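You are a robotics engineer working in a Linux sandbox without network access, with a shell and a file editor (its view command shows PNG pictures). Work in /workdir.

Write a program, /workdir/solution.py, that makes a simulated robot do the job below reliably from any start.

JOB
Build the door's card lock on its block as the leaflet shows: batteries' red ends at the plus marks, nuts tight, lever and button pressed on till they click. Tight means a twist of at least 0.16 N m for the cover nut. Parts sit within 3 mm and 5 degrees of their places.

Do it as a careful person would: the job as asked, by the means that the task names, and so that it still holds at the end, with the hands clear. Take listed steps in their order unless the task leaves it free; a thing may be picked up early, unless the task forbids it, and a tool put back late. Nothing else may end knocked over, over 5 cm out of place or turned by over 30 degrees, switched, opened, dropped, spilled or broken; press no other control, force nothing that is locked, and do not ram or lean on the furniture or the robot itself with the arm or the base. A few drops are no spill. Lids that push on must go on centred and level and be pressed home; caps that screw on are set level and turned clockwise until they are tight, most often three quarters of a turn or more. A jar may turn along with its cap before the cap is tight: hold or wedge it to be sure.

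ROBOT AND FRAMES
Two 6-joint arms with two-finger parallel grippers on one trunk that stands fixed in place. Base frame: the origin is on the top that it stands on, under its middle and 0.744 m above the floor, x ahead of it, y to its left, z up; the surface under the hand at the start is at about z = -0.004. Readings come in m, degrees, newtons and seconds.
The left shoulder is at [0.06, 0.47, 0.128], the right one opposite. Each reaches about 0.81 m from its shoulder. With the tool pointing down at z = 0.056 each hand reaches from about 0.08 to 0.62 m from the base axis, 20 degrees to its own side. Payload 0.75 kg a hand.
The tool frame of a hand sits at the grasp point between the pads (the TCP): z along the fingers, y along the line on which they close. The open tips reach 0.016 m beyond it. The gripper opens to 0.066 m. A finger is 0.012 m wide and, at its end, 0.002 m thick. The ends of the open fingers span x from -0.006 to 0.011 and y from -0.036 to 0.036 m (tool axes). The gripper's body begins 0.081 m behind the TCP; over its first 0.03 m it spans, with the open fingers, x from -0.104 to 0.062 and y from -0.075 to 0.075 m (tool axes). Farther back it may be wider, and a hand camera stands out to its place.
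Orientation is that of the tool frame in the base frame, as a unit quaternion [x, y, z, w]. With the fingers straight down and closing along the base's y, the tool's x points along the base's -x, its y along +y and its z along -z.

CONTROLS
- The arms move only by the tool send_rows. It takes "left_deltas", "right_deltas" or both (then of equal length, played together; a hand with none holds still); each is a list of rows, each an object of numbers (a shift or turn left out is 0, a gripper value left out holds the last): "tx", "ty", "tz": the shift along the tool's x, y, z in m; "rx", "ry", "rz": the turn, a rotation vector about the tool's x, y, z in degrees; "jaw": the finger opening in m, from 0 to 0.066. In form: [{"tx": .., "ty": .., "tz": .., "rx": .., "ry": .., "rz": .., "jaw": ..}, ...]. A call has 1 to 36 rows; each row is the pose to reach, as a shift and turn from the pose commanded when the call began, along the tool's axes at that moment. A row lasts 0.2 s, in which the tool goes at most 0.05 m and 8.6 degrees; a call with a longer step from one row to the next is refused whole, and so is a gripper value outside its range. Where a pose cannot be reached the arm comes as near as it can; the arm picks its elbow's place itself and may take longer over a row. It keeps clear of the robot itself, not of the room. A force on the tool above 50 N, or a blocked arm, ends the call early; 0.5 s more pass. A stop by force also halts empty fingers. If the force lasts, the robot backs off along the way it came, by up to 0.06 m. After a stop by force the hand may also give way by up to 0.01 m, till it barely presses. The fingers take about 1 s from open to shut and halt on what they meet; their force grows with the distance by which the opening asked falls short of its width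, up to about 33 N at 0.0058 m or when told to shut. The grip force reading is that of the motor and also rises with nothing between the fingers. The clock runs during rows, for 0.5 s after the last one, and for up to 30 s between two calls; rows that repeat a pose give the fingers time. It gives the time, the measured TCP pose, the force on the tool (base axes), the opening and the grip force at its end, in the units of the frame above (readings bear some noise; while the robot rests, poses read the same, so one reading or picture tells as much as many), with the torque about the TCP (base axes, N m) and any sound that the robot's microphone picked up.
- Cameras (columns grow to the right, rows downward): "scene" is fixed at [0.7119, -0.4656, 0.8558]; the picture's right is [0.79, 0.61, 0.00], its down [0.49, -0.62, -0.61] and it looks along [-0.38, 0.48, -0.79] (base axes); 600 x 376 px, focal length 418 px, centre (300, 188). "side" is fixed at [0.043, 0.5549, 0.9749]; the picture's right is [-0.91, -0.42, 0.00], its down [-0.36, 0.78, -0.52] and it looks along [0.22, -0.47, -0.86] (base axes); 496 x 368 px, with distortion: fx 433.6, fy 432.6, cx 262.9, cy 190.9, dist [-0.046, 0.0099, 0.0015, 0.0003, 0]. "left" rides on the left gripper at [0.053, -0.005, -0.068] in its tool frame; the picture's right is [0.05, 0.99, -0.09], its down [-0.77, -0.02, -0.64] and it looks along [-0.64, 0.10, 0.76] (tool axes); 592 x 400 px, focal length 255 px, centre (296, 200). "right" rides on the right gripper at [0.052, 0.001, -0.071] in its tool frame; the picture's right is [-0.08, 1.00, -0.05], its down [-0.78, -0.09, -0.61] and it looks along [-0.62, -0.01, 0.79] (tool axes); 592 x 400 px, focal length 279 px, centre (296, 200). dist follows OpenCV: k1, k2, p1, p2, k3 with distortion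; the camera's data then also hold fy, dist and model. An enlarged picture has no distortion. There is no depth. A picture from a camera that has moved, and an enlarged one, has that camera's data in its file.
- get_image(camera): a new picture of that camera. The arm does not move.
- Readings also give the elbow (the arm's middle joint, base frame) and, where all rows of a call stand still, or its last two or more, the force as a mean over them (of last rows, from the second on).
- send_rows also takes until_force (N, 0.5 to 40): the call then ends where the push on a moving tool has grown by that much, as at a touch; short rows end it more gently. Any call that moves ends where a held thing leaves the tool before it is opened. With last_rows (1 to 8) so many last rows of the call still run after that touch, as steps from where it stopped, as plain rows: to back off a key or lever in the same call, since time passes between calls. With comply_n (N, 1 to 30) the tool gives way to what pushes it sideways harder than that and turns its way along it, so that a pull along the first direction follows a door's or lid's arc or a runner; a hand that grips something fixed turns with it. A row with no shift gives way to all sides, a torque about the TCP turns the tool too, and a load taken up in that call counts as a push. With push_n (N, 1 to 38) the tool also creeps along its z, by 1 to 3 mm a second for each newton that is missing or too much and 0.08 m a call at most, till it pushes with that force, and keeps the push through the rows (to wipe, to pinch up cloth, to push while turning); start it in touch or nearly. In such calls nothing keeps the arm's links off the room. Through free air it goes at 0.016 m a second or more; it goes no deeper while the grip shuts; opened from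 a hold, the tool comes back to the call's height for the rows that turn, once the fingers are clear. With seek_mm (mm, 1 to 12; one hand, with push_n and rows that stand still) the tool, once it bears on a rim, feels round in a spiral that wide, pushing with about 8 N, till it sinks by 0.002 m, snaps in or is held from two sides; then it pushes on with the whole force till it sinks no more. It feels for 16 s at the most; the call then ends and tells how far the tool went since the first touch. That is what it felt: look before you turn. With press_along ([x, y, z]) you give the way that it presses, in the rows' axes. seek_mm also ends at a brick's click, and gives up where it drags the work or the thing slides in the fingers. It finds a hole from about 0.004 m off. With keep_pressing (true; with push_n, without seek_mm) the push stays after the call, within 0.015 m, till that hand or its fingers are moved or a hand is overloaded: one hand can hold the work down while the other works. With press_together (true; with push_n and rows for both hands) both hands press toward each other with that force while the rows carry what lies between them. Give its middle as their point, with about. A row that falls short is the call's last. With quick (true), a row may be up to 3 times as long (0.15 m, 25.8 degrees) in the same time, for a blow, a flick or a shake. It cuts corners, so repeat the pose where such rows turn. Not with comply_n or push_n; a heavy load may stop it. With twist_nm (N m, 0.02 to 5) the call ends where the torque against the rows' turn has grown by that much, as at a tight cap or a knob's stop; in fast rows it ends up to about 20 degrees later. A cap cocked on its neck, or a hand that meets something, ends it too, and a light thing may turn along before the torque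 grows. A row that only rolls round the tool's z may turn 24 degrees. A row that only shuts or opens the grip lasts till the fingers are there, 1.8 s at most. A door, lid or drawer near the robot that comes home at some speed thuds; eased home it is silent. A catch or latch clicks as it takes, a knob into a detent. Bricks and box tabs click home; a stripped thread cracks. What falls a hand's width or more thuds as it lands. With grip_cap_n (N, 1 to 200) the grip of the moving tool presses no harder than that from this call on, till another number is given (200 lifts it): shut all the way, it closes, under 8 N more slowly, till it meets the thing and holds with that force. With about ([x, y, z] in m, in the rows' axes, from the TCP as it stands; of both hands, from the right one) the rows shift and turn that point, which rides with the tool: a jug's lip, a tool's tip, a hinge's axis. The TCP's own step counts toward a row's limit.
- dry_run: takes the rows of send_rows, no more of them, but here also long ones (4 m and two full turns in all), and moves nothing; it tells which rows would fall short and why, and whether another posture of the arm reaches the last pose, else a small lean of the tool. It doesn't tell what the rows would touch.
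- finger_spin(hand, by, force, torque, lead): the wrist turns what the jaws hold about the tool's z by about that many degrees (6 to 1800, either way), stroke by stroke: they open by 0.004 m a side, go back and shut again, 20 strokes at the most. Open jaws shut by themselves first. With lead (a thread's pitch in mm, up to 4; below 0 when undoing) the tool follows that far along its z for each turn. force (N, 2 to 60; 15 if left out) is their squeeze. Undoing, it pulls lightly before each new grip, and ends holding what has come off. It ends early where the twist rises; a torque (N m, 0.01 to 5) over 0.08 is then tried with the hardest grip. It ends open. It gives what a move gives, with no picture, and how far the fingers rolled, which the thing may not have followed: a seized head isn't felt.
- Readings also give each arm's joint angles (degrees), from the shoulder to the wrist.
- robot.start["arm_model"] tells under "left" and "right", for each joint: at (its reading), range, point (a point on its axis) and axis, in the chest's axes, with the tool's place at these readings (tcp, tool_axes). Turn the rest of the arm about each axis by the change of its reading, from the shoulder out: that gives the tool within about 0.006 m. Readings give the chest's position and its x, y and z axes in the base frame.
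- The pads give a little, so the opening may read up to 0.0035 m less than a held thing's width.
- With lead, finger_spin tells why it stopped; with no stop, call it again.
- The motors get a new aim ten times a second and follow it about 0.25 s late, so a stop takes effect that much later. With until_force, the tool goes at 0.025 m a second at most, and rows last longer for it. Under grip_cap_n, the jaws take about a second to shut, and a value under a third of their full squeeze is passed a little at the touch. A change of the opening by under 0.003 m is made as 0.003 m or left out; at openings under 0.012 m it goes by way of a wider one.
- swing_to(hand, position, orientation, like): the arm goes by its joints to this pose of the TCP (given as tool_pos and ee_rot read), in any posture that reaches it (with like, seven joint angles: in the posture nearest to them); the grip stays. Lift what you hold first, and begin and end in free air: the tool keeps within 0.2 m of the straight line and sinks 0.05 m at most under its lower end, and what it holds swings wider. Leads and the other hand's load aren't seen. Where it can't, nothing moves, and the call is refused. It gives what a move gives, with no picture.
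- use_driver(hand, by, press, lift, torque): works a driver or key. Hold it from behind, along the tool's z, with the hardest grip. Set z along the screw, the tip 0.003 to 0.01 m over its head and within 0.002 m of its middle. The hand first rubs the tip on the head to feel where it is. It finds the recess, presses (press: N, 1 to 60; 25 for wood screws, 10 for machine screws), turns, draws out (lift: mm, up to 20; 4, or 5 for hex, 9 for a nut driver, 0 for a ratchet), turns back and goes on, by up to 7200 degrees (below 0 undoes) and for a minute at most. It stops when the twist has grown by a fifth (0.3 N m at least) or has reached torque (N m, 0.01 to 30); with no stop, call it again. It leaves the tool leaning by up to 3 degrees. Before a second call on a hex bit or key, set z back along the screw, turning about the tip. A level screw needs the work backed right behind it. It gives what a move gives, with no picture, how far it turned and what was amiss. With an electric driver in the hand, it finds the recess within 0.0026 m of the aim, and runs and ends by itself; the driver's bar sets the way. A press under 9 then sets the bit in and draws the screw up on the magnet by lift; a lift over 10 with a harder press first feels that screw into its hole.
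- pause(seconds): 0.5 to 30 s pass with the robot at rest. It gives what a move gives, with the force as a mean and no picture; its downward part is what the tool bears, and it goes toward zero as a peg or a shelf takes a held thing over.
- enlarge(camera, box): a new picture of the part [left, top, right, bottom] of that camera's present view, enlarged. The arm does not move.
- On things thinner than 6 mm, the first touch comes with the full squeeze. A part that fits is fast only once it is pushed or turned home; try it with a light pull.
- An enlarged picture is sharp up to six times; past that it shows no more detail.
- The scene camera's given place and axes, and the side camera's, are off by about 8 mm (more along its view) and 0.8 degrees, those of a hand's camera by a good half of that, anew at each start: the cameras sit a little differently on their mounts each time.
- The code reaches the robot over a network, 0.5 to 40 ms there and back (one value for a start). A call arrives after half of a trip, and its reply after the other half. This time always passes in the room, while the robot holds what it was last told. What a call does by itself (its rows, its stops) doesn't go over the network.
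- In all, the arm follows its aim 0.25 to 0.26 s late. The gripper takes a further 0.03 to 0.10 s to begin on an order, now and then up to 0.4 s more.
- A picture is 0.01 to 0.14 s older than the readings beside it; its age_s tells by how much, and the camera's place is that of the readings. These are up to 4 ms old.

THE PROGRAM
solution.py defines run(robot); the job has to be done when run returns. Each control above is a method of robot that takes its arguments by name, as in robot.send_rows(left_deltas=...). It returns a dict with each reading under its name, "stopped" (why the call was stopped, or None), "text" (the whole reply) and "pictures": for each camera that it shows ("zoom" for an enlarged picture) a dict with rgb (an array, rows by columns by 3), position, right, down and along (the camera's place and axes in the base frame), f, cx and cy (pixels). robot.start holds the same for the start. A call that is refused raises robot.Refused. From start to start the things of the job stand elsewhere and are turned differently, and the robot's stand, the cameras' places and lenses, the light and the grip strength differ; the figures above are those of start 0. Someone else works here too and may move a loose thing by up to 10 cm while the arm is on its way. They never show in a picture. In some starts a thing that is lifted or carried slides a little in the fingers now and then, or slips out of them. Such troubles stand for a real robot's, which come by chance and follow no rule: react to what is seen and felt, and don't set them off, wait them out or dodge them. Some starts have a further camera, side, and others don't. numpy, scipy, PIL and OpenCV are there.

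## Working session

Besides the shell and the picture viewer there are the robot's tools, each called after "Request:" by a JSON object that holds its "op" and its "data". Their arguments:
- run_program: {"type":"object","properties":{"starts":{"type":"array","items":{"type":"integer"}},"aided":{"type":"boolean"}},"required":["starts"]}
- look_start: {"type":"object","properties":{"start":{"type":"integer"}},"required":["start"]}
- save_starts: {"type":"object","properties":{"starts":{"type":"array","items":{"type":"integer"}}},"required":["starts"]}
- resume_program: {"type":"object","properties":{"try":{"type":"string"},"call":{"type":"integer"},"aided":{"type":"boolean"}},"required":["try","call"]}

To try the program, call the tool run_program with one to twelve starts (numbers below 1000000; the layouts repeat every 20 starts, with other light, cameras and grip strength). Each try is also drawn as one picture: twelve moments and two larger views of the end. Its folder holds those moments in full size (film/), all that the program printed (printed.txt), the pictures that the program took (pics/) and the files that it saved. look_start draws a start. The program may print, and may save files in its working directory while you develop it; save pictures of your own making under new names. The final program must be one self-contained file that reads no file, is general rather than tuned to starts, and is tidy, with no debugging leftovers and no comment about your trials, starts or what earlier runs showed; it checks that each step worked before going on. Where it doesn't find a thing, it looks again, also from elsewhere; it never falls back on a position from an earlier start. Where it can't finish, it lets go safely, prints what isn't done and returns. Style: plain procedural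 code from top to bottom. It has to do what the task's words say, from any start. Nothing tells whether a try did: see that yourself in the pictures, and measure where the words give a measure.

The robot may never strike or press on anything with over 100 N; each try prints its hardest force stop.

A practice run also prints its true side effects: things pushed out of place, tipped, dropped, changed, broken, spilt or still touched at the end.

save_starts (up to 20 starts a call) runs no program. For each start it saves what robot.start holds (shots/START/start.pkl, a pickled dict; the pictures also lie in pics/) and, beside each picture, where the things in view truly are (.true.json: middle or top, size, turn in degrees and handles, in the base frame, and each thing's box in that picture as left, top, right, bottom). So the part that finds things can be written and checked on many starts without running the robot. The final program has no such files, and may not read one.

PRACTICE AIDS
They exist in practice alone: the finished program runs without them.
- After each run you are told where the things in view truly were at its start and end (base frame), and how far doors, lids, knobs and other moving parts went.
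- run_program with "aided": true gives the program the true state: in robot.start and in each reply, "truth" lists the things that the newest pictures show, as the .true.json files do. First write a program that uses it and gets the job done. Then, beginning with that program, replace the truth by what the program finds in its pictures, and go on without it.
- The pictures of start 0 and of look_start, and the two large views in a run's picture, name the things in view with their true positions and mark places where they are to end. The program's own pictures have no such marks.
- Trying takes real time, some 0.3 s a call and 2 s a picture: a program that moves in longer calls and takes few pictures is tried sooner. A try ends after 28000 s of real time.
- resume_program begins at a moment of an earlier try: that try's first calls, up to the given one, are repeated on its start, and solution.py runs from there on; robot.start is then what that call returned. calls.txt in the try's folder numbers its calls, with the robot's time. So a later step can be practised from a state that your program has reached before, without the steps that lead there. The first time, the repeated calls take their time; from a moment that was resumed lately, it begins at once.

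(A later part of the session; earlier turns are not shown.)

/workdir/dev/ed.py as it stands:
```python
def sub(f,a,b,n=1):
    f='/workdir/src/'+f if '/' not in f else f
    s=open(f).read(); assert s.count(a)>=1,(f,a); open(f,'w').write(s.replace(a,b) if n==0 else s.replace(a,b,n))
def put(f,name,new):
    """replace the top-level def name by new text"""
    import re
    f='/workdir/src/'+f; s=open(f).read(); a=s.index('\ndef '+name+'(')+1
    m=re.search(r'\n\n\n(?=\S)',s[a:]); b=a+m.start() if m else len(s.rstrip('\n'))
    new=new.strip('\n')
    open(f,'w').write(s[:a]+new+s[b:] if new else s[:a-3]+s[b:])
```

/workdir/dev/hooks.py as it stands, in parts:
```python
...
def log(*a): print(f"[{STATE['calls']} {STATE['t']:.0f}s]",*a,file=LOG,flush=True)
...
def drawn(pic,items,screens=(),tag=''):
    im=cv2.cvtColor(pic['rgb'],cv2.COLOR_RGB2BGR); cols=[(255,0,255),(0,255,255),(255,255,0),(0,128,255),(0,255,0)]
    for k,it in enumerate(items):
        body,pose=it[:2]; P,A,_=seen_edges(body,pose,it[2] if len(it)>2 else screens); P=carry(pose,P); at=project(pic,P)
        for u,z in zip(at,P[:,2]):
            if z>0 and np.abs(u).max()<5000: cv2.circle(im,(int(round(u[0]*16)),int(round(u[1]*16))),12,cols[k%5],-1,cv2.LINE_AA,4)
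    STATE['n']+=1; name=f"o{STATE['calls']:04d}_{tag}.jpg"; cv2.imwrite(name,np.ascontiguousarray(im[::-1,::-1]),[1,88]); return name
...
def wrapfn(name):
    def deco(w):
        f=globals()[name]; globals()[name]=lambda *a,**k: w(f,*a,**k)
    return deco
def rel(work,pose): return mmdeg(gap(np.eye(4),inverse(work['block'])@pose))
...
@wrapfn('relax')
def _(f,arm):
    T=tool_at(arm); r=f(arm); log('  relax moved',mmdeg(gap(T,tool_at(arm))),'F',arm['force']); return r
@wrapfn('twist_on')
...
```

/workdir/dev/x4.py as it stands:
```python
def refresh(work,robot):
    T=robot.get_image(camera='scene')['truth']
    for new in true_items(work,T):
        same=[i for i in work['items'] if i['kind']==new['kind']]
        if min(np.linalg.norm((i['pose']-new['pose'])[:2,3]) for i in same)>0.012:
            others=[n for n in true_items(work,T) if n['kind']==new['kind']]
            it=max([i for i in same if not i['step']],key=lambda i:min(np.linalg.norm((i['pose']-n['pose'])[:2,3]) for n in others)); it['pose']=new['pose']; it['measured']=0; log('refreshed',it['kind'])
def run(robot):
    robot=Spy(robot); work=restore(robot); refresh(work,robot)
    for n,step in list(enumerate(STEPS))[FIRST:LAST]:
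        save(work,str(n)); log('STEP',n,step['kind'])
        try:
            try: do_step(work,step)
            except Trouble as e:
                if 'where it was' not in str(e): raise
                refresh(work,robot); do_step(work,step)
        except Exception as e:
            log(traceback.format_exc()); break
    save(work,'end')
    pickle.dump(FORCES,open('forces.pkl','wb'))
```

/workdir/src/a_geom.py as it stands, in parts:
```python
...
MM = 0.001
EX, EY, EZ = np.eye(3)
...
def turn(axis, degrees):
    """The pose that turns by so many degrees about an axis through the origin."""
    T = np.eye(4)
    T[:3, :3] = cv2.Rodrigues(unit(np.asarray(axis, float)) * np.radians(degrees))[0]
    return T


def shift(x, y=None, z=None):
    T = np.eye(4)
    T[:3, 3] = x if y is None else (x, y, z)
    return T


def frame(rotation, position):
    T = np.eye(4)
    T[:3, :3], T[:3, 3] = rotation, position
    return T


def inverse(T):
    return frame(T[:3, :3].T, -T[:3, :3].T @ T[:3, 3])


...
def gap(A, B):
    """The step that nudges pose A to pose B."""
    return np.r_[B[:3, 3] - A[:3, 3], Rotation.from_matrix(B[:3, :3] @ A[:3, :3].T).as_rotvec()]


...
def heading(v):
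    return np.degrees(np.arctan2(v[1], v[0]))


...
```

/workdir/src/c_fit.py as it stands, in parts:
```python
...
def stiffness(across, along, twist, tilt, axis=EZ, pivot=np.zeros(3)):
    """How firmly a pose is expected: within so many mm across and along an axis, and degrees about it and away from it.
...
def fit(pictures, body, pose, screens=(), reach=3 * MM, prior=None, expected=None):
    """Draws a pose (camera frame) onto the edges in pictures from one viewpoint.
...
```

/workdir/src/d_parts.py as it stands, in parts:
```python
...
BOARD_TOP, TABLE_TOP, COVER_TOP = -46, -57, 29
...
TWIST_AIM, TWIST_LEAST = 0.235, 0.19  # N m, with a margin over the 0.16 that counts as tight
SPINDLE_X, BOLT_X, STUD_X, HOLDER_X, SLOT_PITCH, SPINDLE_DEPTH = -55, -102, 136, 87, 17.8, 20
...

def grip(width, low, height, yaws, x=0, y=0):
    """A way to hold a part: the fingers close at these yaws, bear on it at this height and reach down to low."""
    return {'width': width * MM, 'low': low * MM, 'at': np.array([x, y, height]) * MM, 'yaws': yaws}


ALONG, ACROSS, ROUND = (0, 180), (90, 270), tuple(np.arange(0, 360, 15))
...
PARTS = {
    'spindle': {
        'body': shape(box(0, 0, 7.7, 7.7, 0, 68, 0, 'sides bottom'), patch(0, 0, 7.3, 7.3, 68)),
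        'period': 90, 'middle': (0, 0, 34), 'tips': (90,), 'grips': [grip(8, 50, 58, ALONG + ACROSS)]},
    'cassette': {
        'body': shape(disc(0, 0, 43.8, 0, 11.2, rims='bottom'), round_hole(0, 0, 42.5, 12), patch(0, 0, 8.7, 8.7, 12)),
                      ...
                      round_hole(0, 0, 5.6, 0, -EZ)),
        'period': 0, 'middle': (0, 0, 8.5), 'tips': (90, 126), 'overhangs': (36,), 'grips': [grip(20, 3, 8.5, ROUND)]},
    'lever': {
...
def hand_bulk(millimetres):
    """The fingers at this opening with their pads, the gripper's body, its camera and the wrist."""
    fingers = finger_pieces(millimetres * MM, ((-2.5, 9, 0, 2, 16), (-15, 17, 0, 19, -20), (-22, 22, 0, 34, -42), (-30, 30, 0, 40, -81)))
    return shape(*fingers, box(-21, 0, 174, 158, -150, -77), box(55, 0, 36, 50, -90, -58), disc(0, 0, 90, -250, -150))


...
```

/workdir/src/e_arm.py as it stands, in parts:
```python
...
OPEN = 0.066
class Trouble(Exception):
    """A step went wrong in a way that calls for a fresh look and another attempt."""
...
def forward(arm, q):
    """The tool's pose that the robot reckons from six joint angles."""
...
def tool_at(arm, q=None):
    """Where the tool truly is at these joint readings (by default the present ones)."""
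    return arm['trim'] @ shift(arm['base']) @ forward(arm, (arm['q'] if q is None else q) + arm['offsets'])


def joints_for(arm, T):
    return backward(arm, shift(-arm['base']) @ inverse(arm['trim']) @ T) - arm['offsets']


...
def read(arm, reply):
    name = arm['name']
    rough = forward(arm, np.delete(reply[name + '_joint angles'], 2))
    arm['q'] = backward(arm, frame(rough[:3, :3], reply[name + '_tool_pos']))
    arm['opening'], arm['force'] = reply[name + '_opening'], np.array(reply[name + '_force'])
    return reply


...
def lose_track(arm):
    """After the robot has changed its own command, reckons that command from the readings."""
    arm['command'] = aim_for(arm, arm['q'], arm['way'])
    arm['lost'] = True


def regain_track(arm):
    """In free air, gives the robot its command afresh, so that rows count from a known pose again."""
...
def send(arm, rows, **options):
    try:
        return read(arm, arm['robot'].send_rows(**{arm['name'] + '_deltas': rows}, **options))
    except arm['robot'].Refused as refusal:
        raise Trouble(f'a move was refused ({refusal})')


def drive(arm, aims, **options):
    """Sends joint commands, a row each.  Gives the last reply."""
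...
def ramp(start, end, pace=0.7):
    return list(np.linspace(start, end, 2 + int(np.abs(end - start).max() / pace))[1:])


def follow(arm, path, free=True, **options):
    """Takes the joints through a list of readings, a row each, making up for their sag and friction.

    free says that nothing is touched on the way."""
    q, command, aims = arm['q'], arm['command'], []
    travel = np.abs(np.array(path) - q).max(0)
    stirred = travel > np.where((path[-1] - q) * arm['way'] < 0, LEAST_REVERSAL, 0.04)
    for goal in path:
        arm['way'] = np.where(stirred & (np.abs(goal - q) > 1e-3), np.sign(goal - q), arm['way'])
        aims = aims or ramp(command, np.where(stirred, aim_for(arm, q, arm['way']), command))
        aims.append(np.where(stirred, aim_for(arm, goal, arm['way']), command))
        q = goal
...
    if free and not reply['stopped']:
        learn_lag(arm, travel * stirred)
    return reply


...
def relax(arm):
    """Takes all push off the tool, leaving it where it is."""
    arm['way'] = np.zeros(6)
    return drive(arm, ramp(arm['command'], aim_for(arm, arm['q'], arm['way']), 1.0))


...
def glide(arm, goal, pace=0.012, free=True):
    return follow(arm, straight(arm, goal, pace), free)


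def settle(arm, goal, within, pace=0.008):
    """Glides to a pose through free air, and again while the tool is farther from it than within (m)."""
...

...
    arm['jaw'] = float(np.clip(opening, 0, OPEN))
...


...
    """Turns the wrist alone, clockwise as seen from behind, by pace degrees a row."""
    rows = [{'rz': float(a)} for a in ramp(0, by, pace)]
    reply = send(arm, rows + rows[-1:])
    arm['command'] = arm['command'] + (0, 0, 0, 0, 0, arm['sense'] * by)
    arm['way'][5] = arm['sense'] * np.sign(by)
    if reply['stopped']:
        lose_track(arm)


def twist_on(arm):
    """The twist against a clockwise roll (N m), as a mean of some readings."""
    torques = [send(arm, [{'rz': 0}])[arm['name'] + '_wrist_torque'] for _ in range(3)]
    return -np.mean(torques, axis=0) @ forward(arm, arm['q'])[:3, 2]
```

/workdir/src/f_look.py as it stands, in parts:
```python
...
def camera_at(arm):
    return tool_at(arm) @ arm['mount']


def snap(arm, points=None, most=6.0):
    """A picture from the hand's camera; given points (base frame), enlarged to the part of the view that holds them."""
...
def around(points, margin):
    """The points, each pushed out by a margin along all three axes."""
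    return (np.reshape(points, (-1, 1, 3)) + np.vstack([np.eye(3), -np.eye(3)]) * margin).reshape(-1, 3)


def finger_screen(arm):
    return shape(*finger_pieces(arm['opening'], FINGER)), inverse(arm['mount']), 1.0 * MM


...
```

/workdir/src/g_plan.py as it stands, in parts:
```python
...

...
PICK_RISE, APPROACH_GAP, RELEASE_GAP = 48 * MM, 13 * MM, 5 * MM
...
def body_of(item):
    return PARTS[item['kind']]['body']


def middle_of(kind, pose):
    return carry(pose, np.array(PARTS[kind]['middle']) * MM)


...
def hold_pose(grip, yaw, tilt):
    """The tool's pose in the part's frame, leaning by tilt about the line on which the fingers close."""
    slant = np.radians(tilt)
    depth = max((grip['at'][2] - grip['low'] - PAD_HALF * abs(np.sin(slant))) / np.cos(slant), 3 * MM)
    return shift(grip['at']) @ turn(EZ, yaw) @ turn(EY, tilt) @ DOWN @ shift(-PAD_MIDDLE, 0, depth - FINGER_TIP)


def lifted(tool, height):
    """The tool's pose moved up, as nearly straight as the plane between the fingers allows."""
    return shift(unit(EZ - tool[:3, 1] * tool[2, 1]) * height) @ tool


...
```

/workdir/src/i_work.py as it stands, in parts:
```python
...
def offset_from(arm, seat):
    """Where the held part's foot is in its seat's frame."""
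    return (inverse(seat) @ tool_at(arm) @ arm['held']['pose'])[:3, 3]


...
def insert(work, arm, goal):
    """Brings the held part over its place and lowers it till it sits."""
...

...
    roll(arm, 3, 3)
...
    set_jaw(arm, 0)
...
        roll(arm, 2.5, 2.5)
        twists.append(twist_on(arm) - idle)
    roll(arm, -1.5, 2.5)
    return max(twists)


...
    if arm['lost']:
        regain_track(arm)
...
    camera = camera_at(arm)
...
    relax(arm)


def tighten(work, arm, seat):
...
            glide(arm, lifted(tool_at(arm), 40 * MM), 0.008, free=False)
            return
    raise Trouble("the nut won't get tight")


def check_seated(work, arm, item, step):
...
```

Request:
{"op": "resume_program", "data": {"try": "022_start2", "call": 365, "aided": true}}

```text
start 2: the program ran to its end; ended at 1078 s after 382 calls; force stops 0; side effects: wj lock nut is still touched; picture: runs/025_start2/film.png
truly, at the start (base frame, m): square spindle middle [0.431, 0.189, 0.038], turned -87.0 degrees; spring cassette middle [0.281, 0.296, 0.01], turned -85.0 degrees; clutch wheel middle [0.314, 0.163, 0.01], turned 20.0 degrees; bolt bush middle [0.364, 0.32, 0.01], turned -162.0 degrees; lock motor middle [0.291, 0.226, 0.014], turned -49.0 degrees; reader circuit middle [0.475, 0.291, 0.012], turned -127.0 degrees; battery holder middle [0.458, -0.395, 0.011], turned -132.0 degrees; lock battery middle [0.224, -0.371, 0.011], turned -169.0 degrees; lock battery middle [0.37, -0.332, 0.011], turned 3.0 degrees; lock battery middle [0.259, -0.241, 0.011], turned 20.0 degrees; lock cover middle [0.255, -0.065, 0.025], turned 94.0 degrees; cover nut middle [0.288, -0.302, 0.012], turned 133.0 degrees; cover nut middle [0.342, -0.408, 0.012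], turned -128.0 degrees; bolt button middle [0.373, -0.39, 0.015], turned 91.0 degrees; lock lever middle [0.19, 0.175, 0.016], turned 31.0 degrees; lock block middle [0.4, -0.054, 0.046], turned -86.0 degrees
truly, at the end (base frame, m): square spindle middle [0.39, 0.001, 0.072], turned -89.0 degrees; lock cover middle [0.392, -0.052, 0.081], turned -89.0 degrees; cover nut middle [0.393, -0.187, 0.111], turned -24.0 degrees; cover nut middle [0.343, -0.407, 0.012], turned -128.0 degrees; bolt button middle [0.374, -0.39, 0.015], turned 91.0 degrees; lock lever middle [0.191, 0.175, 0.016], turned 31.0 degrees; lock block middle [0.391, -0.054, 0.059], turned -89.0 degrees; door lock work board middle [0.341, -0.058, 0.009], turned -86.0 degrees; card lock leaflet middle [0.614, -0.037, 0.125], turned -86.0 degrees
```

```bash
cd /workdir && cat runs/025_start2/log.txt | cut -c1-200 | grep -v "glide\|held share"
```

```text
[366 0s] STEP 11 nut
[366 0s] plan nut right w 20.0 tilt 0 direct q [ 36.   1. 132.   2.  45. -92.] cpu 0.0
[368 660s]   travel right err [ 0.85  0.37  2.73  0.15 -0.11  0.24] q [ 36.  -6. 128.   2.  56. -93.] took 660
[369 660s]  measure nut True share 0.48 moved [-2.88 -3.43  0.31 -0.4  -0.32  0.  ] tilt 0.5 rest 0.2
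[371 662s]  measure nut True share 0.64 moved [-0.32 -0.17  0.16 -0.02 -0.14  0.  ] tilt 0.6 rest 0.4
[374 668s]   feel  err [-1.17 -0.81 -3.05 -0.27  0.55 -0.07] F [ 1.6  1.4 -5.9] z 30.0
[377 675s]   travel right err [-0.97 -0.24  1.07 -0.07  0.09 -0.08] q [38. 19. 84.  1. 77. 11.] took 6
[378 675s]  lock share 0.66 trim [-0.36 -0.17 -0.07 -0.2  -0.13  0.01]
[380 677s]  lock share 0.72 trim [-0.23  0.27 -0.14 -0.    0.    0.01]
[383 682s]   feel  err [-0.55 -0.3   0.55 -0.09  0.15  0.13] F [1.4 0.1 4.4] z 100.2
[388 695s]   relax moved [ 0.2  0.2 -0.1 -0.   0.   0.1] F [ 2.2  1.3 -1.2]
[392 698s]   twist -0.012 q6 -167.0 [ 409.06 -192.09   99.94] open 32.8 F [3.8 2.6 0.7]
[398 714s]   relax moved [ 0.2   0.2   0.09  0.06 -0.08 -0.  ] F [ 2.3  1.7 -0.1]
[402 718s]   twist 0.016 q6 -167.0 [ 408.97 -191.9    99.17] open 32.8 F [ 3.7  3.5 -0.2]
[408 734s]   relax moved [ 0.1   0.2   0.09  0.06 -0.08  0.1 ] F [3.4 3.6 0.2]
[412 737s]   twist 0.016 q6 -167.1 [ 408.07 -192.22   97.99] open 32.8 F [1.6 0.9 0.1]
[418 754s]   relax moved [ 0.4   0.41 -0.12  0.12 -0.16  0.1 ] F [-2.4 -2.1 -2.1]
[422 758s]   twist 0.005 q6 -166.9 [ 408.37 -192.42   97.99] open 32.8 F [ 1.4  1.9 -1. ]
[430 778s]   relax moved [ 0.   0.1  0.1 -0.  -0.  -0. ] F [2.5 1.9 0.1]
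[434 781s]   twist -0.002 q6 -166.5 [ 409.16 -192.41   99.47] open 32.8 F [4.  2.8 1.2]
[436 785s]    reply send_rows {'twist_nm': 0.06} stopped in row 7 (right hand): the torque grew by the amount asked; the commanded pose is now the measured one stopped in row 7 (right hand): the torqu
[439 788s]   twist -0.050 q6 -108.9 [ 411.51 -198.81   99.37] open 13.1 F [-0.5 -0.2  0.9]
[443 791s]   twist 0.074 q6 -107.3 [ 411.51 -199.11   99.48] open 12.9 F [1.3 0.3 3.2]
[447 794s]   twist 0.086 q6 -105.1 [ 411.3  -199.52   99.39] open 12.8 F [1.5 0.9 3.8]
[449 796s]    reply send_rows {} stopped in row 1 (right hand): the held thing left the tool; the commanded pose is now the measured one stopped in row 1 (right hand): the held thing left the tool; th
[451 797s]   twist 0.028 q6 -102.2 [ 412.97 -202.01   99.71] open 0.0 F [2.8 2.2 0.6]
[458 806s]   relax moved [-0.01  0.2  -0.11  0.07  0.06 -0.03] F [5.4 4.7 0.3]
[462 809s]   twist 0.021 q6 -165.7 [ 408.66 -192.61   98.78] open 33.0 F [5.  4.8 0.6]
[464 813s]    reply send_rows {'twist_nm': 0.06} stopped in row 7 (right hand): the torque grew by the amount asked; the commanded pose is now the measured one stopped in row 7 (right hand): the torqu
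[467 815s]   twist -0.040 q6 -110.7 [ 408.25 -197.52   98.48] open 16.4 F [0.3 1.1 1.6]
[471 818s]   twist 0.056 q6 -109.1 [ 408.15 -197.73   98.49] open 16.3 F [-2.5 -1.8  0.6]
[475 822s]   twist 0.046 q6 -106.8 [ 408.05 -198.03   98.49] open 16.3 F [-2.6 -2.3  1. ]
[479 825s]   twist 0.050 q6 -104.1 [ 408.15 -197.93   98.7 ] open 16.2 F [-1.9 -2.4  0.7]
[483 828s]   twist 0.055 q6 -101.8 [ 408.15 -198.14   98.62] open 16.1 F [4.  2.4 5.8]
[487 832s]   twist 0.059 q6 -99.2 [ 407.95 -198.43   98.62] open 16.1 F [2.2 0.6 4.7]
[491 835s]   twist 0.059 q6 -96.7 [ 407.75 -199.03   98.62] open 15.9 F [2.6 1.5 5.5]
[497 841s]   relax moved [-0.  -0.1  0.1 -0.   0.  -0. ] F [2.8 1.9 1.2]
[501 845s]   twist 0.065 q6 -166.4 [ 408.19 -192.71   98.8 ] open 33.0 F [-0.9  0.2 -1.6]
[503 850s]    reply send_rows {'twist_nm': 0.06} stopped in row 8 (right hand): the torque grew by the amount asked; the commanded pose is now the measured one stopped in row 8 (right hand): the torqu
[506 852s]   twist -0.029 q6 -106.2 [ 412.48 -201.81   99.41] open 0.0 F [3.5 0.1 2.4]
[510 855s]   twist 0.004 q6 -104.1 [ 412.49 -201.61   99.41] open 0.0 F [5.5 1.8 2.2]
[514 858s]   twist 0.007 q6 -101.4 [ 412.58 -201.61   99.41] open 0.0 F [4.8 0.2 2.8]
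[518 862s]   twist 0.024 q6 -99.0 [ 412.58 -201.61   99.41] open 0.0 F [5.2 1.  3. ]
[522 865s]   twist 0.030 q6 -96.4 [ 412.69 -201.91   99.02] open 0.0 F [7.  2.9 3. ]
[526 868s]   twist 0.030 q6 -93.9 [ 412.3  -202.41   99.04] open 0.0 F [4.4 0.2 2. ]
[530 872s]   twist -0.009 q6 -91.1 [ 412.4  -202.41   99.04] open 0.0 F [ 2.9 -0.8  1.4]
[534 875s]   twist 0.029 q6 -88.7 [ 412.59 -202.41   98.74] open 0.0 F [ 2.9 -0.8  0.9]
[540 882s]   relax moved [ 0.2   0.1   0.29  0.06 -0.08  0.  ] F [1.7 1.1 0.9]
[544 885s]   twist 0.057 q6 -167.2 [ 408.66 -192.91   98.29] open 33.0 F [ 0.1 -0.3 -1.9]
[546 889s]    reply send_rows {'twist_nm': 0.06} stopped in row 7 (right hand): the torque grew by the amount asked; the commanded pose is now the measured one stopped in row 7 (right hand): the torqu
[548 892s]    reply send_rows {} stopped in row 1 (right hand): the held thing left the tool; the commanded pose is now the measured one stopped in row 1 (right hand): the held thing left the tool; th
[549 892s]    reply send_rows {} stopped in row 1 (right hand): the held thing left the tool; the commanded pose is now the measured one stopped in row 1 (right hand): the held thing left the tool; th
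[549 892s]   twist -0.016 q6 -116.7 [ 413.07 -199.5    99.34] open 0.0 F [ 0.3  1.5 -0.7]
[555 899s]   relax moved [ 0.2  0.1  0.1 -0.  -0.  -0. ] F [5.1 4.2 1. ]
[559 902s]   twist 0.022 q6 -165.4 [ 409.15 -191.7    99.04] open 33.0 F [-0.5  0.5 -1.6]
[561 906s]    reply send_rows {'twist_nm': 0.06} stopped in row 6 (right hand): the held thing left the tool; the commanded pose is now the measured one stopped in row 6 (right hand): the held thing l
[564 908s]   twist -0.006 q6 -116.7 [ 413.59 -196.79   99.69] open 0.0 F [ 1.4 -1.   0.1]
[568 911s]   twist 0.026 q6 -114.4 [ 413.69 -196.89   99.69] open 0.0 F [-2.6 -1.2 -0.1]
[572 914s]   twist 0.050 q6 -111.9 [ 413.79 -196.99   99.69] open 0.0 F [-2.4 -2.2 -0.5]
[576 918s]   twist 0.016 q6 -109.7 [ 413.89 -197.09   99.69] open 0.0 F [1.2 0.6 0.8]
[580 921s]   twist 0.038 q6 -107.2 [ 413.89 -197.19   99.7 ] open 0.0 F [1.2 1.3 1. ]
[584 924s]   twist 0.028 q6 -104.7 [ 413.99 -197.29   99.7 ] open 0.0 F [0.7 1.3 1.5]
[588 928s]   twist 0.045 q6 -102.3 [ 414.08 -197.49   99.8 ] open 0.0 F [1.7 0.9 0.4]
[592 931s]   twist 0.058 q6 -99.7 [ 414.18 -197.58   99.8 ] open 0.0 F [-2.1 -2.  -0.7]
[598 938s]   relax moved [-0.5  -0.   -0.    0.01  0.14 -0.03] F [2.2 1.4 0.3]
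[602 941s]   twist 0.026 q6 -166.0 [ 407.78 -191.61   99.17] open 33.0 F [ 0.2 -0.1 -1.7]
[604 945s]    reply send_rows {'twist_nm': 0.06} stopped in row 6 (right hand): the held thing left the tool; the commanded pose is now the measured one stopped in row 6 (right hand): the held thing l
[607 947s]   twist 0.026 q6 -116.6 [ 412.6  -197.19   99.41] open 0.0 F [ 0.4  0.2 -0.1]
[611 950s]   twist 0.054 q6 -114.4 [ 412.7  -197.29   99.41] open 0.0 F [ 1.   0.3 -1.1]
[615 954s]   twist 0.025 q6 -111.9 [ 412.8  -197.39   99.41] open 0.0 F [1.7 1.8 0.9]
[619 957s]   twist 0.020 q6 -109.6 [ 412.9  -197.49   99.41] open 0.0 F [1.2 0.5 1.3]
[623 960s]   twist 0.011 q6 -107.1 [ 412.99 -197.59   99.41] open 0.0 F [2.7 0.5 0.5]
[627 964s]   twist 0.041 q6 -104.5 [ 412.99 -197.69   99.41] open 0.0 F [1.9 0.9 0. ]
[631 967s]   twist 0.052 q6 -102.1 [ 412.99 -197.79   99.62] open 0.0 F [0.7 0.8 0.5]
[635 970s]   twist 0.010 q6 -99.4 [ 413.09 -197.89   99.62] open 0.0 F [1.6 0.5 0.5]
[641 977s]   relax moved [-0.5  -0.1  -0.    0.01  0.14 -0.03] F [-0.8 -1.1 -2. ]
[645 980s]   twist 0.034 q6 -166.0 [ 408.17 -192.42   98.18] open 33.0 F [3.8 2.9 0.9]
[647 984s]    reply send_rows {'twist_nm': 0.06} stopped in row 5 (right hand): the torque grew by the amount asked; the commanded pose is now the measured one stopped in row 5 (right hand): the torqu
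[650 986s]   twist -0.047 q6 -127.1 [ 407.16 -195.44   97.96] open 16.2 F [-2.  -1.2  0.2]
[654 990s]   twist 0.055 q6 -125.7 [ 407.16 -195.64   97.97] open 16.1 F [-2.2 -2.  -0.1]
[658 993s]   twist 0.048 q6 -123.1 [ 407.16 -195.94   97.98] open 16.1 F [-1.3 -1.3 -1.1]
[662 996s]   twist 0.041 q6 -120.4 [ 407.55 -196.64   97.98] open 15.4 F [-1.6 -1.9 -0.1]
[666 1000s]   twist 0.051 q6 -118.0 [ 407.64 -197.04   97.99] open 15.4 F [-1.7 -2.3  0.1]
[672 1006s]   relax moved [-0.49 -0.1   0.01 -0.06  0.08  0.  ] F [-0.6 -0.2 -2. ]
[676 1009s]   twist 0.035 q6 -166.6 [ 408.15 -192.11   98.36] open 33.3 F [0.7 0.  0.1]
[678 1012s]    reply send_rows {'twist_nm': 0.06} stopped in row 6 (right hand): the torque grew by the amount asked; the commanded pose is now the measured one stopped in row 6 (right hand): the torq
[681 1015s]   twist -0.036 q6 -120.2 [ 407.83 -196.53   98.35] open 14.9 F [-0.1  0.2  0.4]
[685 1018s]   twist 0.049 q6 -118.5 [ 407.83 -196.74   98.36] open 14.9 F [2.8 1.2 1.8]
[689 1021s]   twist 0.043 q6 -116.2 [ 407.82 -197.34   98.27] open 14.6 F [-0.6 -1.3  1.8]
[693 1024s]   twist 0.029 q6 -113.8 [ 407.72 -197.74   98.28] open 14.5 F [-1.1 -1.6  2.5]
[697 1028s]   twist 0.059 q6 -111.3 [ 407.82 -198.04   98.59] open 14.4 F [3.8 1.9 6.1]
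[703 1034s]   relax moved [-0.1 -0.1  0.   0.   0.   0. ] F [-0.5 -0.7 -1.5]
[707 1038s]   twist 0.023 q6 -166.3 [ 408.27 -193.23   97.82] open 33.4 F [-0.7 -0.5 -1.8]
[709 1041s]    reply send_rows {'twist_nm': 0.06} stopped in row 6 (right hand): the torque grew by the amount asked; the commanded pose is now the measured one stopped in row 6 (right hand): the torq
[712 1044s]   twist -0.054 q6 -122.7 [ 407.95 -196.24   97.68] open 15.3 F [-1.8 -1.6 -0.2]
[716 1047s]   twist 0.021 q6 -121.2 [ 407.95 -196.44   97.69] open 15.1 F [1.4 1.3 1.4]
[720 1050s]   twist 0.031 q6 -118.6 [ 407.66 -196.64   97.8 ] open 15.0 F [-0.7 -1.1  0.3]
[724 1054s]   twist 0.038 q6 -116.0 [ 407.55 -197.05   97.81] open 14.9 F [-1.  -2.   0.5]
[728 1057s]   twist 0.048 q6 -113.7 [ 407.95 -197.54   98.01] open 14.9 F [3.1 1.9 5.8]
[732 1060s]   twist 0.061 q6 -111.2 [ 408.35 -197.94   98.02] open 13.9 F [3.1 2.  6. ]
[741 1071s]   relax moved [ 0.3   0.2   0.39  0.06 -0.08  0.  ] F [3.  3.  1.1]
[745 1074s]   twist 0.011 q6 -167.0 [ 407.36 -193.02   98.78] open 32.9 F [ 2.4  3.2 -0.5]
[747 1078s]   feel  err [ -7.     5.13 -17.27  -1.27   2.06   0.71] F [  2.6   6.4 -20.4] z 121.3
[747 1078s] Traceback (most recent call last):
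  File "solution.py", line 1589, in run
    try: do_step(work,step)
         ~~~~~~~^^^^^^^^^^^
  File "solution.py", line 1421, in do_step
    tighten(arm, seat)
    ~~~~~~~^^^^^^^^^^^
  File "solution.py", line 1395, in tighten
    raise Trouble("the nut won't get tight")
<run_path>.Trouble: the nut won't get tight
```

```bash
cd /workdir
python3 - <<'EOF'
import sys; sys.path.insert(0,'dev')
from ed import *
put('d_parts.py','grip','''
def grip(width, low, height, yaws, x=0, y=0):
    """A way to hold a part: the fingers close at these yaws, bear on it at this height and reach down to low."""
    return {'width': width * MM, 'low': low * MM, 'at': np.array([x, y, height]) * MM, 'yaws': yaws}
''')
sub('d_parts.py',"grip(20, 3, 8.5, ROUND, pad=0)","grip(20, 3, 8.5, ROUND)")
sub('g_plan.py',"FINGER_TIP, PAD_HALF = 16 * MM, 7.5 * MM","FINGER_TIP, PAD_MIDDLE, PAD_HALF = 16 * MM, 3 * MM, 6 * MM")
sub('g_plan.py',"shift(-grip['pad'], 0,","shift(-PAD_MIDDLE, 0,")
sub('d_parts.py',"((-6, 9, 0, 2, 16), (-15","((-2.5, 9, 0, 2, 16), (-15")
put('e_arm.py','set_jaw','''
def set_jaw(arm, opening, force=200):
    arm['jaw'] = float(np.clip(opening, 0, OPEN))
    return send(arm, [{'jaw': arm['jaw']}] * 2, grip_cap_n=force)
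''')
sub('e_arm.py',"def follow(arm, path, free=True):","def follow(arm, path, free=True, **options):")
sub('e_arm.py',"reply = drive(arm, aims + aims[-1:])","reply = drive(arm, aims + aims[-1:], **options)")
put('e_arm.py','roll','''
def roll(arm, by, pace):
    """Turns the wrist alone, clockwise as seen from behind, by pace degrees a row."""
    rows = [{'rz': float(a)} for a in ramp(0, by, pace)]
    reply = send(arm, rows + rows[-1:])
    arm['command'] = arm['command'] + (0, 0, 0, 0, 0, arm['sense'] * by)
    arm['way'][5] = arm['sense'] * np.sign(by)
    if reply['stopped']:
        lose_track(arm)
''')
put('i_work.py','snug','''
def snug(arm):
    """Grips a nut that has come down and turns it by small steps, till it is tight or slips.  Gives the most twist that it took."""
    roll(arm, 3, 3)
    idle = (twist_on(arm) + twist_on(arm)) / 2
    set_jaw(arm, 0)
    start, twists = tool_at(arm), [0]
    while twists[-1] < TWIST_AIM and len(twists) < 12 and np.linalg.norm(gap(start, tool_at(arm))[:2]) < 2.2 * MM:
        roll(arm, 2.5, 2.5)
        twists.append(twist_on(arm) - idle)
    roll(arm, -1.5, 2.5)
    return max(twists)


def reach_back(work, arm, item):
    """Opens the fingers from a nut, winds the wrist back and sets them round the nut where it is now seen."""
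    grip = PARTS['nut']['grips'][0]
    set_jaw(arm, grip['width'] + 18 * MM)
    if arm['lost']:
        regain_track(arm)
    roll(arm, -165 - arm['sense'] * arm['q'][5], 22)
    camera = camera_at(arm)
    picture = snap(arm, around(middle_of('nut', item['pose']), 25 * MM))
    seen, share, _ = fit([picture], body_of(item), inverse(camera) @ item['pose'], [finger_screen(arm)], 3 * MM,
                         stiffness(3, 1, 10, 0.3, camera[2, :3]))
    if share < 0.35:
        raise Trouble('the nut is not on its stud')
    item['pose'] = frame(item['pose'][:3, :3], (camera @ seen)[:3, 3])
    hold = hold_pose(grip, heading(-tool_at(arm)[:3, 0]), 0)
    settle(arm, shift(item['pose'][:3, 3] + 1 * MM * EZ) @ hold, 1.0 * MM)
    relax(arm)
''')
put('i_work.py','tighten','''
def tighten(work, arm, seat):
    """Screws the held nut down its stud in long strokes, makes it tight and takes the hand off it."""
    item = arm['held']['item']
    item['pose'], arm['held'] = seat @ shift(offset_from(arm, seat)), None
    for _ in range(12):
        set_jaw(arm, 0, 13)
        axis, start = shift(item['pose'][:3, 3]), tool_at(arm)
        turns = ramp(0, 165 - arm['sense'] * arm['q'][5], 7.5)
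        path = [joints_for(arm, axis @ shift(0, 0, -NUT_PITCH * by / 360) @ turn(EZ, -by) @ inverse(axis) @ start) for by in turns]
        down = follow(arm, path, free=False, twist_nm=0.06)['stopped']
        item['pose'] = shift(0, 0, -0.7 * NUT_PITCH) @ item['pose']
        reach_back(work, arm, item)
        if down and snug(arm) > TWIST_LEAST:
            set_jaw(arm, OPEN)
            glide(arm, lifted(tool_at(arm), 40 * MM), 0.008, free=False)
            return
    raise Trouble("the nut won't get tight")
''')
sub('i_work.py','        tighten(arm, seat)','        tighten(work, arm, seat)')
sub('d_parts.py',"TWIST_AIM, TWIST_LEAST =","NUT_PITCH = 0.8 * MM\nTWIST_AIM, TWIST_LEAST =")
EOF
cat >> dev/hooks.py <<'EOF'
@wrapfn('reach_back')
def _(f,work,arm,item):
    log('  stroke end q6 %.0f'%arm['q'][5],'nut in tool',(inverse(tool_at(arm))@item['pose'])[:3,3]*1000,'open %.1f'%(arm['opening']*1000),'F',arm['force'],STATE['last'][arm['name']+'_wrist_torque'])
    try: return f(work,arm,item)
    finally: log('  nut share %.2f'%STATE['share'],rel(work,item['pose'])[:3]); drawn(STATE['pic'],[STATE['fit']],tag='n')
EOF
python3 dev/build.py dev/hooks.py dev/aid.py dev/x4.py runs/022_start2/state_365_11.pkl FIRST=11 LAST=15
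```

```text
1622 lines
```

Request:
{"op": "resume_program", "data": {"try": "022_start2", "call": 365, "aided": true}}

```text
start 2: the program ran to its end; ended at 1052 s after 280 calls; force stops 0; side effects: wj lock nut is still touched; picture: runs/026_start2/film.png
truly, at the start (base frame, m): square spindle middle [0.431, 0.189, 0.038], turned -87.0 degrees; spring cassette middle [0.281, 0.296, 0.01], turned -85.0 degrees; clutch wheel middle [0.314, 0.163, 0.01], turned 20.0 degrees; bolt bush middle [0.364, 0.32, 0.01], turned -162.0 degrees; lock motor middle [0.291, 0.226, 0.014], turned -49.0 degrees; reader circuit middle [0.475, 0.291, 0.012], turned -127.0 degrees; battery holder middle [0.458, -0.395, 0.011], turned -132.0 degrees; lock battery middle [0.224, -0.371, 0.011], turned -169.0 degrees; lock battery middle [0.37, -0.332, 0.011], turned 3.0 degrees; lock battery middle [0.259, -0.241, 0.011], turned 20.0 degrees; lock cover middle [0.255, -0.065, 0.025], turned 94.0 degrees; cover nut middle [0.288, -0.302, 0.012], turned 133.0 degrees; cover nut middle [0.342, -0.408, 0.012], turned -128.0 degrees; bolt button middle [0.373, -0.39, 0.015], turned 91.0 degrees; lock lever middle [0.19, 0.175, 0.016], turned 31.0 degrees; lock block middle [0.4, -0.054, 0.046], turned -86.0 degrees
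truly, at the end (base frame, m): square spindle middle [0.404, -0.002, 0.064], turned -81.0 degrees; lock cover middle [0.413, -0.055, 0.069], turned -81.0 degrees; cover nut middle [0.433, -0.19, 0.087], turned 27.0 degrees; cover nut middle [0.342, -0.408, 0.012], turned -128.0 degrees; bolt button middle [0.373, -0.391, 0.015], turned 91.0 degrees; lock lever middle [0.19, 0.174, 0.016], turned 31.0 degrees; lock block middle [0.412, -0.056, 0.046], turned -81.0 degrees; door lock work board middle [0.34, -0.059, 0.009], turned -86.0 degrees; card lock leaflet middle [0.614, -0.037, 0.125], turned -86.0 degrees
```

```bash
cd /workdir && cat $(ls -d runs/*_start2 | tail -1)/log.txt | cut -c1-170 | grep -v "glide\|held share" | head -150
```

```text
[366 0s] STEP 11 nut
[366 0s] plan nut right w 20.0 tilt 0 direct q [ 37.   1. 132.   2.  45. -92.] cpu 0.1
[368 660s]   travel right err [ 0.9   0.87  2.73  0.13 -0.5   0.2 ] q [ 37.  -6. 128.   1.  56. -92.] took 660
[369 660s]  measure nut True share 0.45 moved [-2.76 -3.44  0.29 -0.27 -0.49 -0.  ] tilt 0.6 rest 0.2
[371 662s]  measure nut True share 0.64 moved [-0.56 -0.15  0.18 -0.12  0.22 -0.  ] tilt 0.5 rest 0.4
[377 671s]   feel  err [-0.4  -0.35 -0.59 -0.02 -0.02 -0.13] F [ 0.9  0.8 -6.8] z 32.3
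[380 679s]   travel right err [ 0.24 -0.27  1.12  0.04 -0.    0.24] q [38. 19. 83.  2. 76. 10.] took 6
[381 679s]  lock share 0.64 trim [-0.46  0.06  0.09 -0.24 -0.17 -0.03]
[383 681s]  lock share 0.69 trim [-0.17  0.19  0.01  0.   -0.    0.  ]
[386 686s]   feel  err [-0.57 -0.23  0.87 -0.    0.05 -0.03] F [1.9 0.3 7.2] z 100.3
[388 694s]   stroke end q6 164 nut in tool [ 1.5   0.2  18.78] open 19.2 F [6.8 4.7 0.1] [0.07, 0.08, -0.01]
[393 702s]   relax moved [0.2 0.1 0.4 0.  0.  0. ] F [2.5 1.5 1. ]
[393 702s]   nut share 0.67 [135.96  -0.43  33.41]
[395 706s]    reply send_rows {'twist_nm': 0.06} stopped in row 8 (right hand): the torque grew by the amount asked; the commanded pose is now the measured one stopped in
[395 706s]   stroke end q6 -130 nut in tool [ 2.46 -0.05 20.53] open 19.0 F [-0.9  0.6 -0.2] [0.04, -0.18, -0.04]
[402 713s]   relax moved [-0.    0.   -0.41  0.06 -0.08  0.  ] F [5.1 3.5 0.2]
[402 713s]   nut share 0.68 [135.78  -0.42  33.34]
[406 716s]   twist 0.026 q6 -162.3 [ 404.94 -193.97  100.78] open 38.0 F [3.2 1.9 0.9]
[409 719s]   twist -0.004 q6 -162.3 [ 404.94 -193.97  100.78] open 38.0 F [3.4 2.1 0.3]
[414 723s]   twist 0.037 q6 -159.5 [ 405.04 -193.97  100.77] open 18.8 F [5.9 4.  2.4]
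[418 727s]   twist 0.023 q6 -157.2 [ 404.93 -193.87  100.67] open 18.8 F [6.5 5.2 2. ]
[422 730s]   twist 0.050 q6 -155.1 [ 404.94 -193.77  100.67] open 18.8 F [ 0.5  0.8 -0.6]
[426 733s]   twist 0.049 q6 -152.7 [ 404.84 -193.67  100.67] open 18.8 F [0.2 1.2 0.9]
[430 737s]   twist 0.039 q6 -150.0 [ 404.74 -193.47  100.77] open 18.8 F [-0.1  1.6  0.2]
[434 740s]   twist 0.064 q6 -147.6 [ 404.74 -193.37  100.77] open 18.8 F [0.7 0.5 0.3]
[438 743s]   twist 0.030 q6 -145.0 [ 404.74 -193.27  100.76] open 18.8 F [ 1.5  0.  -0.3]
[442 747s]   twist 0.035 q6 -142.6 [ 404.65 -193.17  100.76] open 18.8 F [-2.7 -1.7  1.2]
[446 750s]   twist 0.046 q6 -139.8 [ 404.65 -192.97  100.75] open 18.8 F [1.7 2.2 0.2]
[450 753s]   twist 0.041 q6 -137.5 [ 404.55 -192.87  100.75] open 18.8 F [-0.1  0.9  0.2]
[454 756s]   twist 0.023 q6 -134.7 [ 404.46 -192.77  100.76] open 18.8 F [-3.1 -2.  -0.3]
[457 762s]    reply send_rows {'twist_nm': 0.06} stopped in row 13 (right hand): the torque grew by the amount asked; the commanded pose is now the measured one stopped i
[457 762s]   stroke end q6 -61 nut in tool [ 2.95 -0.65 19.67] open 19.2 F [-0.4  0.2  0.2] [0.09, -0.3, -0.07]
[464 770s]   relax moved [-0.  -0.  -0.4 -0.  -0.  -0. ] F [ 2.4  1.4 -1.2]
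[464 770s]   nut share 0.65 [136.22  -0.86  33.3 ]
[468 773s]   twist 0.016 q6 -162.1 [ 405.26 -193.68  100.2 ] open 38.2 F [5.8 5.  0.6]
[471 775s]   twist -0.005 q6 -162.1 [ 405.26 -193.68  100.2 ] open 38.2 F [5.4 4.4 0.3]
[476 780s]   twist 0.060 q6 -159.7 [ 405.27 -193.78  100.2 ] open 18.6 F [5.6 4.6 0.7]
[480 783s]   twist 0.047 q6 -157.3 [ 405.26 -193.68  100.1 ] open 18.5 F [6.  5.7 2.8]
[484 786s]   twist 0.052 q6 -154.8 [ 405.16 -193.48  100.1 ] open 18.5 F [5.9 5.2 0.7]
[488 790s]   twist 0.051 q6 -152.4 [ 405.17 -193.38  100.1 ] open 18.5 F [5.7 5.  0.9]
[492 793s]   twist 0.038 q6 -149.6 [ 405.16 -193.28  100.08] open 18.5 F [6.  4.7 0.5]
[496 796s]   twist 0.051 q6 -147.4 [ 405.16 -193.28  100.48] open 18.4 F [ 0.2  1.  -0.5]
[500 800s]   twist 0.050 q6 -144.5 [ 405.16 -193.18  100.48] open 18.4 F [6.1 4.6 3. ]
[504 803s]   twist 0.056 q6 -142.6 [ 405.15 -193.08  100.47] open 18.4 F [ 0.5  1.1 -0.7]
[508 806s]   twist 0.057 q6 -139.9 [ 405.05 -192.98  100.47] open 18.4 F [ 0.8  0.7 -0.1]
[512 810s]   twist 0.046 q6 -137.8 [ 404.95 -192.98  100.47] open 18.3 F [ 0.9  1.7 -0.1]
[516 813s]   twist 0.067 q6 -135.1 [ 404.86 -192.88  100.48] open 18.3 F [-2.6 -1.5 -0.5]
[519 818s]    reply send_rows {'twist_nm': 0.06} stopped in row 9 (right hand): the torque grew by the amount asked; the commanded pose is now the measured one stopped in
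[519 818s]   stroke end q6 -93 nut in tool [ 2.68 -0.47 19.54] open 18.6 F [ 0.6 -0.3  0.2] [0.09, -0.33, -0.03]
[525 824s]   relax moved [ 0.2  0.2 -0.  -0.  -0.  -0. ] F [5.3 4.5 1.7]
[525 824s]   nut share 0.65 [136.37  -0.83  33.18]
[529 828s]   twist 0.029 q6 -162.3 [ 404.46 -194.27  100.7 ] open 37.6 F [ 0.  -0.1 -1.5]
[532 830s]   twist 0.032 q6 -162.3 [ 404.46 -194.27  100.7 ] open 37.6 F [-0.1 -0.4 -1.4]
[537 834s]   twist 0.023 q6 -160.0 [ 404.85 -194.47  100.5 ] open 18.8 F [7.2 5.6 1.6]
[541 838s]   twist 0.036 q6 -157.0 [ 404.66 -194.37  100.5 ] open 18.8 F [ 0.   0.4 -0.1]
[545 841s]   twist 0.022 q6 -154.7 [ 404.66 -194.17  100.5 ] open 18.8 F [7.1 6.  3. ]
[549 844s]   twist 0.068 q6 -152.6 [ 404.56 -194.07  100.5 ] open 18.8 F [-2.3 -3.   1.3]
[553 848s]   twist 0.042 q6 -149.9 [ 404.56 -193.97  100.6 ] open 18.8 F [ 0.8  1.3 -0.7]
[557 851s]   twist 0.041 q6 -147.2 [ 404.47 -193.87  100.6 ] open 18.7 F [5.3 5.9 1.8]
[561 854s]   twist 0.038 q6 -144.7 [ 404.26 -193.47  100.78] open 18.7 F [3.  2.7 0.4]
[565 858s]   twist 0.061 q6 -142.3 [ 404.17 -193.37  100.78] open 18.7 F [ 1.1  1.5 -0.9]
[569 861s]   twist 0.066 q6 -140.0 [ 404.17 -193.27  100.78] open 18.7 F [-2.4 -0.4  0.2]
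[573 864s]   twist 0.064 q6 -137.4 [ 404.08 -193.17  100.79] open 18.7 F [-2.9  0.   0.5]
[577 868s]   twist 0.051 q6 -134.6 [ 403.97 -193.07  100.78] open 18.7 F [-2.2 -0.5 -1.2]
[581 883s]   stroke end q6 164 nut in tool [ 4.29  0.26 19.46] open 19.0 F [9.3 7.2 0.1] [-0.15, 0.24, 0.04]
[587 892s]   relax moved [ 0.3  0.2 -0.  -0.  -0.  -0. ] F [3.3 1.9 0.4]
[587 892s]   nut share 0.48 [136.27  -0.9   33.  ]
[590 906s]   stroke end q6 165 nut in tool [ 2.2   0.04 19.74] open 19.4 F [ 9.9  6.1 -1.1] [-0.1, 0.3, 0.02]
[596 914s]   relax moved [ 0.2  0.2 -0.  -0.  -0.  -0. ] F [4.7 2.8 0.1]
[596 914s]   nut share 0.67 [136.59  -1.13  31.86]
[599 930s]   stroke end q6 165 nut in tool [ 2.08  0.16 19.85] open 18.9 F [ 9.3  6.6 -0.7] [0.05, 0.13, 0.02]
[604 937s]   relax moved [-0.2  -0.1   0.11 -0.06  0.08 -0.  ] F [ 2.   2.  -0.2]
[604 937s]   nut share 0.67 [136.52  -1.16  31.17]
[607 956s]   stroke end q6 165 nut in tool [ 3.48  0.19 19.67] open 18.8 F [8.2 6.5 0. ] [-0.09, 0.26, -0.01]
[612 963s]   relax moved [-0.6  -0.1   0.2   0.01  0.14 -0.03] F [ 0.2  0.1 -0.5]
[612 963s]   nut share 0.65 [136.31  -1.27  30.35]
[615 980s]   stroke end q6 164 nut in tool [ 3.48 -0.17 20.28] open 19.2 F [ 8.8  6.5 -0.8] [-0.2, 0.05, 0.09]
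[621 988s]   relax moved [0. 0. 0. 0. 0. 0.] F [ 0.9  0.4 -0.7]
[621 988s]   nut share 0.66 [136.49  -0.87  29.59]
[624 1003s]   stroke end q6 164 nut in tool [ 1.41  0.47 20.29] open 18.8 F [ 6.6  4.4 -2.2] [0.11, -0.07, 0.09]
[631 1012s]   relax moved [0. 0. 0. 0. 0. 0.] F [2.8 2.  0.1]
[631 1012s]   nut share 0.64 [136.32  -1.04  29.21]
[634 1031s]   stroke end q6 164 nut in tool [ 3.31  0.09 19.63] open 19.0 F [ 8.8  5.9 -0.1] [-0.01, 0.04, 0.07]
[639 1038s]   relax moved [-1.   -0.41  0.12 -0.11  0.29 -0.03] F [-0.8 -1.2 -0.8]
[639 1038s]   nut share 0.67 [136.21  -1.39  28.85]
[641 1048s]    reply send_rows {'twist_nm': 0.06} stopped in row 21 (right hand): the torque grew by the amount asked; the commanded pose is now the measured one stopped 
[641 1048s]   stroke end q6 -34 nut in tool [12.42 -4.33 19.83] open 14.3 F [-1.9 -1.5  0.4] [0.1, -0.32, 0.09]
[645 1052s]   nut share 0.05 [136.21  -1.39  28.29]
[645 1052s] Traceback (most recent call last):
  File "solution.py", line 1609, in run
    try: do_step(work,step)
         ~~~~~~~^^^^^^^^^^^
  File "solution.py", line 1436, in do_step
    tighten(work, arm, seat)
    ~~~~~~~^^^^^^^^^^^^^^^^^
  File "solution.py", line 1405, in tighten
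    reach_back(work, arm, item)
    ~~~~~~~~~~^^^^^^^^^^^^^^^^^
  File "solution.py", line 1514, in <lambda>
    f=globals()[name]; globals()[name]=lambda *a,**k: w(f,*a,**k)
                                                      ~^^^^^^^^^^
  File "solution.py", line 1579, in _
    try: return f(work,arm,item)
                ~^^^^^^^^^^^^^^^
  File "solution.py", line 1387, in reach_back
    raise Trouble('the nut is not on its stud')
<run_path>.Trouble: the nut is not on its stud
```

```bash
cd /workdir
python3 - <<'EOF'
import sys; sys.path.insert(0,'dev')
from ed import *
put('e_arm.py','roll','''
def roll(arm, by):
    """Turns the wrist alone, clockwise as seen from behind."""
    reply = send(arm, [{'rz': float(a)} for a in ramp(0, by, 22)])
    arm['command'] = arm['command'] + (0, 0, 0, 0, 0, arm['sense'] * by)
    arm['way'][5] = arm['sense'] * np.sign(by)
    if reply['stopped']:
        lose_track(arm)
''')
put('e_arm.py','twist_on','''
def twist_on(arm, count):
    """The twist against a clockwise roll (N m), as a mean of the last reading and so many more."""
    torques = [arm['torque']] + [send(arm, [{'rz': 0}])[arm['name'] + '_wrist_torque'] for _ in range(count)]
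    return -np.mean(torques, axis=0) @ forward(arm, arm['q'])[:3, 2]
''')
sub('e_arm.py',"arm['opening'], arm['force'] = reply[name + '_opening'], np.array(reply[name + '_force'])","arm['opening'], arm['force'], arm['torque'] = reply[name + '_opening'], np.array(reply[name + '_force']), reply[name + '_wrist_torque']")
put('i_work.py','snug','''
def stroke(arm, centre, free_run, running):
    """Grips a nut and turns it about its axis as far as the wrist goes: freely for so many degrees, then in steps till it is tight.

    running collects the twists read while it runs easily.  Gives the most twist that it took beyond those."""
    set_jaw(arm, 0)
    start, end = shift(-centre) @ tool_at(arm), 158 - arm['sense'] * arm['q'][5]

    def swivel(a, b, **options):
        poses = [shift(centre - EZ * NUT_PITCH * by / 360) @ turn(EZ, -by) @ start for by in ramp(a, b, 7)]
        return follow(arm, [joints_for(arm, pose) for pose in poses], free=False, **options)['stopped']

    turned, rises = np.clip(free_run, 0, end), [0]
    stopped = turned > 0 and swivel(0, turned, twist_nm=0.18)
    while not stopped and turned < end and rises[-1] < TWIST_AIM:
        by = np.clip((TWIST_AIM - rises[-1]) / 0.016, 2.5, 12 if turned else 3)
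        stopped, turned = swivel(turned, turned + by), turned + by
        rise = twist_on(arm, 0) - np.median(running)
        rises.append(twist_on(arm, 3) - np.median(running) if rise > 0.07 else rise)
        if rises[-1] > 0.08:
            end = min(end, turned + 20)
        else:
            running.append(twist_on(arm, 0))
    return max(rises)
''')
sub('i_work.py',"roll(arm, -165 - arm['sense'] * arm['q'][5], 22)","roll(arm, -165 - arm['sense'] * arm['q'][5])")
put('i_work.py','tighten','''
def tighten(work, arm, seat):
    """Screws the held nut down its stud till it is tight, and takes the hand off it."""
    item, running, twists = arm['held']['item'], [0.04, 0.06], []
    item['pose'], arm['held'] = seat @ shift(offset_from(arm, seat)), None
    for _ in range(13):
        height = item['pose'][2, 3] - seat[2, 3]
        twists.append(stroke(arm, item['pose'][:3, 3], (height - 0.7 * MM) / NUT_PITCH * 360, running))
        if twists[-1] >= TWIST_AIM or sum(twist > TWIST_LEAST for twist in twists) == 3:
            set_jaw(arm, OPEN)
            glide(arm, lifted(tool_at(arm), 40 * MM), 0.008, free=False)
            return
        item['pose'] = shift(0, 0, -min(height, 0.8 * NUT_PITCH)) @ item['pose']
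        reach_back(work, arm, item)
    raise Trouble("the nut won't get tight")
''')
sub('d_parts.py',"TWIST_AIM, TWIST_LEAST = 0.235, 0.19  # N m, with a margin over the 0.16 that counts as tight","TWIST_LEAST, TWIST_AIM = 0.16, 0.205  # N m: what counts as tight, and that with a margin")
sub('/workdir/dev/hooks.py',"""def _(f,arm):
    r=f(arm); log('  twist %.3f'%r,""","""def _(f,arm,n):
    r=f(arm,n)
    if n==0: STATE.setdefault('tw',[]).append(round(r,2)); return r
    log('  twist %.3f'%r,""")
sub('/workdir/dev/hooks.py',"STATE['last'][arm['name']+'_wrist_torque'])","np.array(STATE.pop('tw',[]))[::2])")
EOF
python3 dev/build.py dev/hooks.py dev/aid.py dev/x4.py runs/022_start2/state_365_11.pkl FIRST=11 LAST=15
```

```text
1632 lines
```

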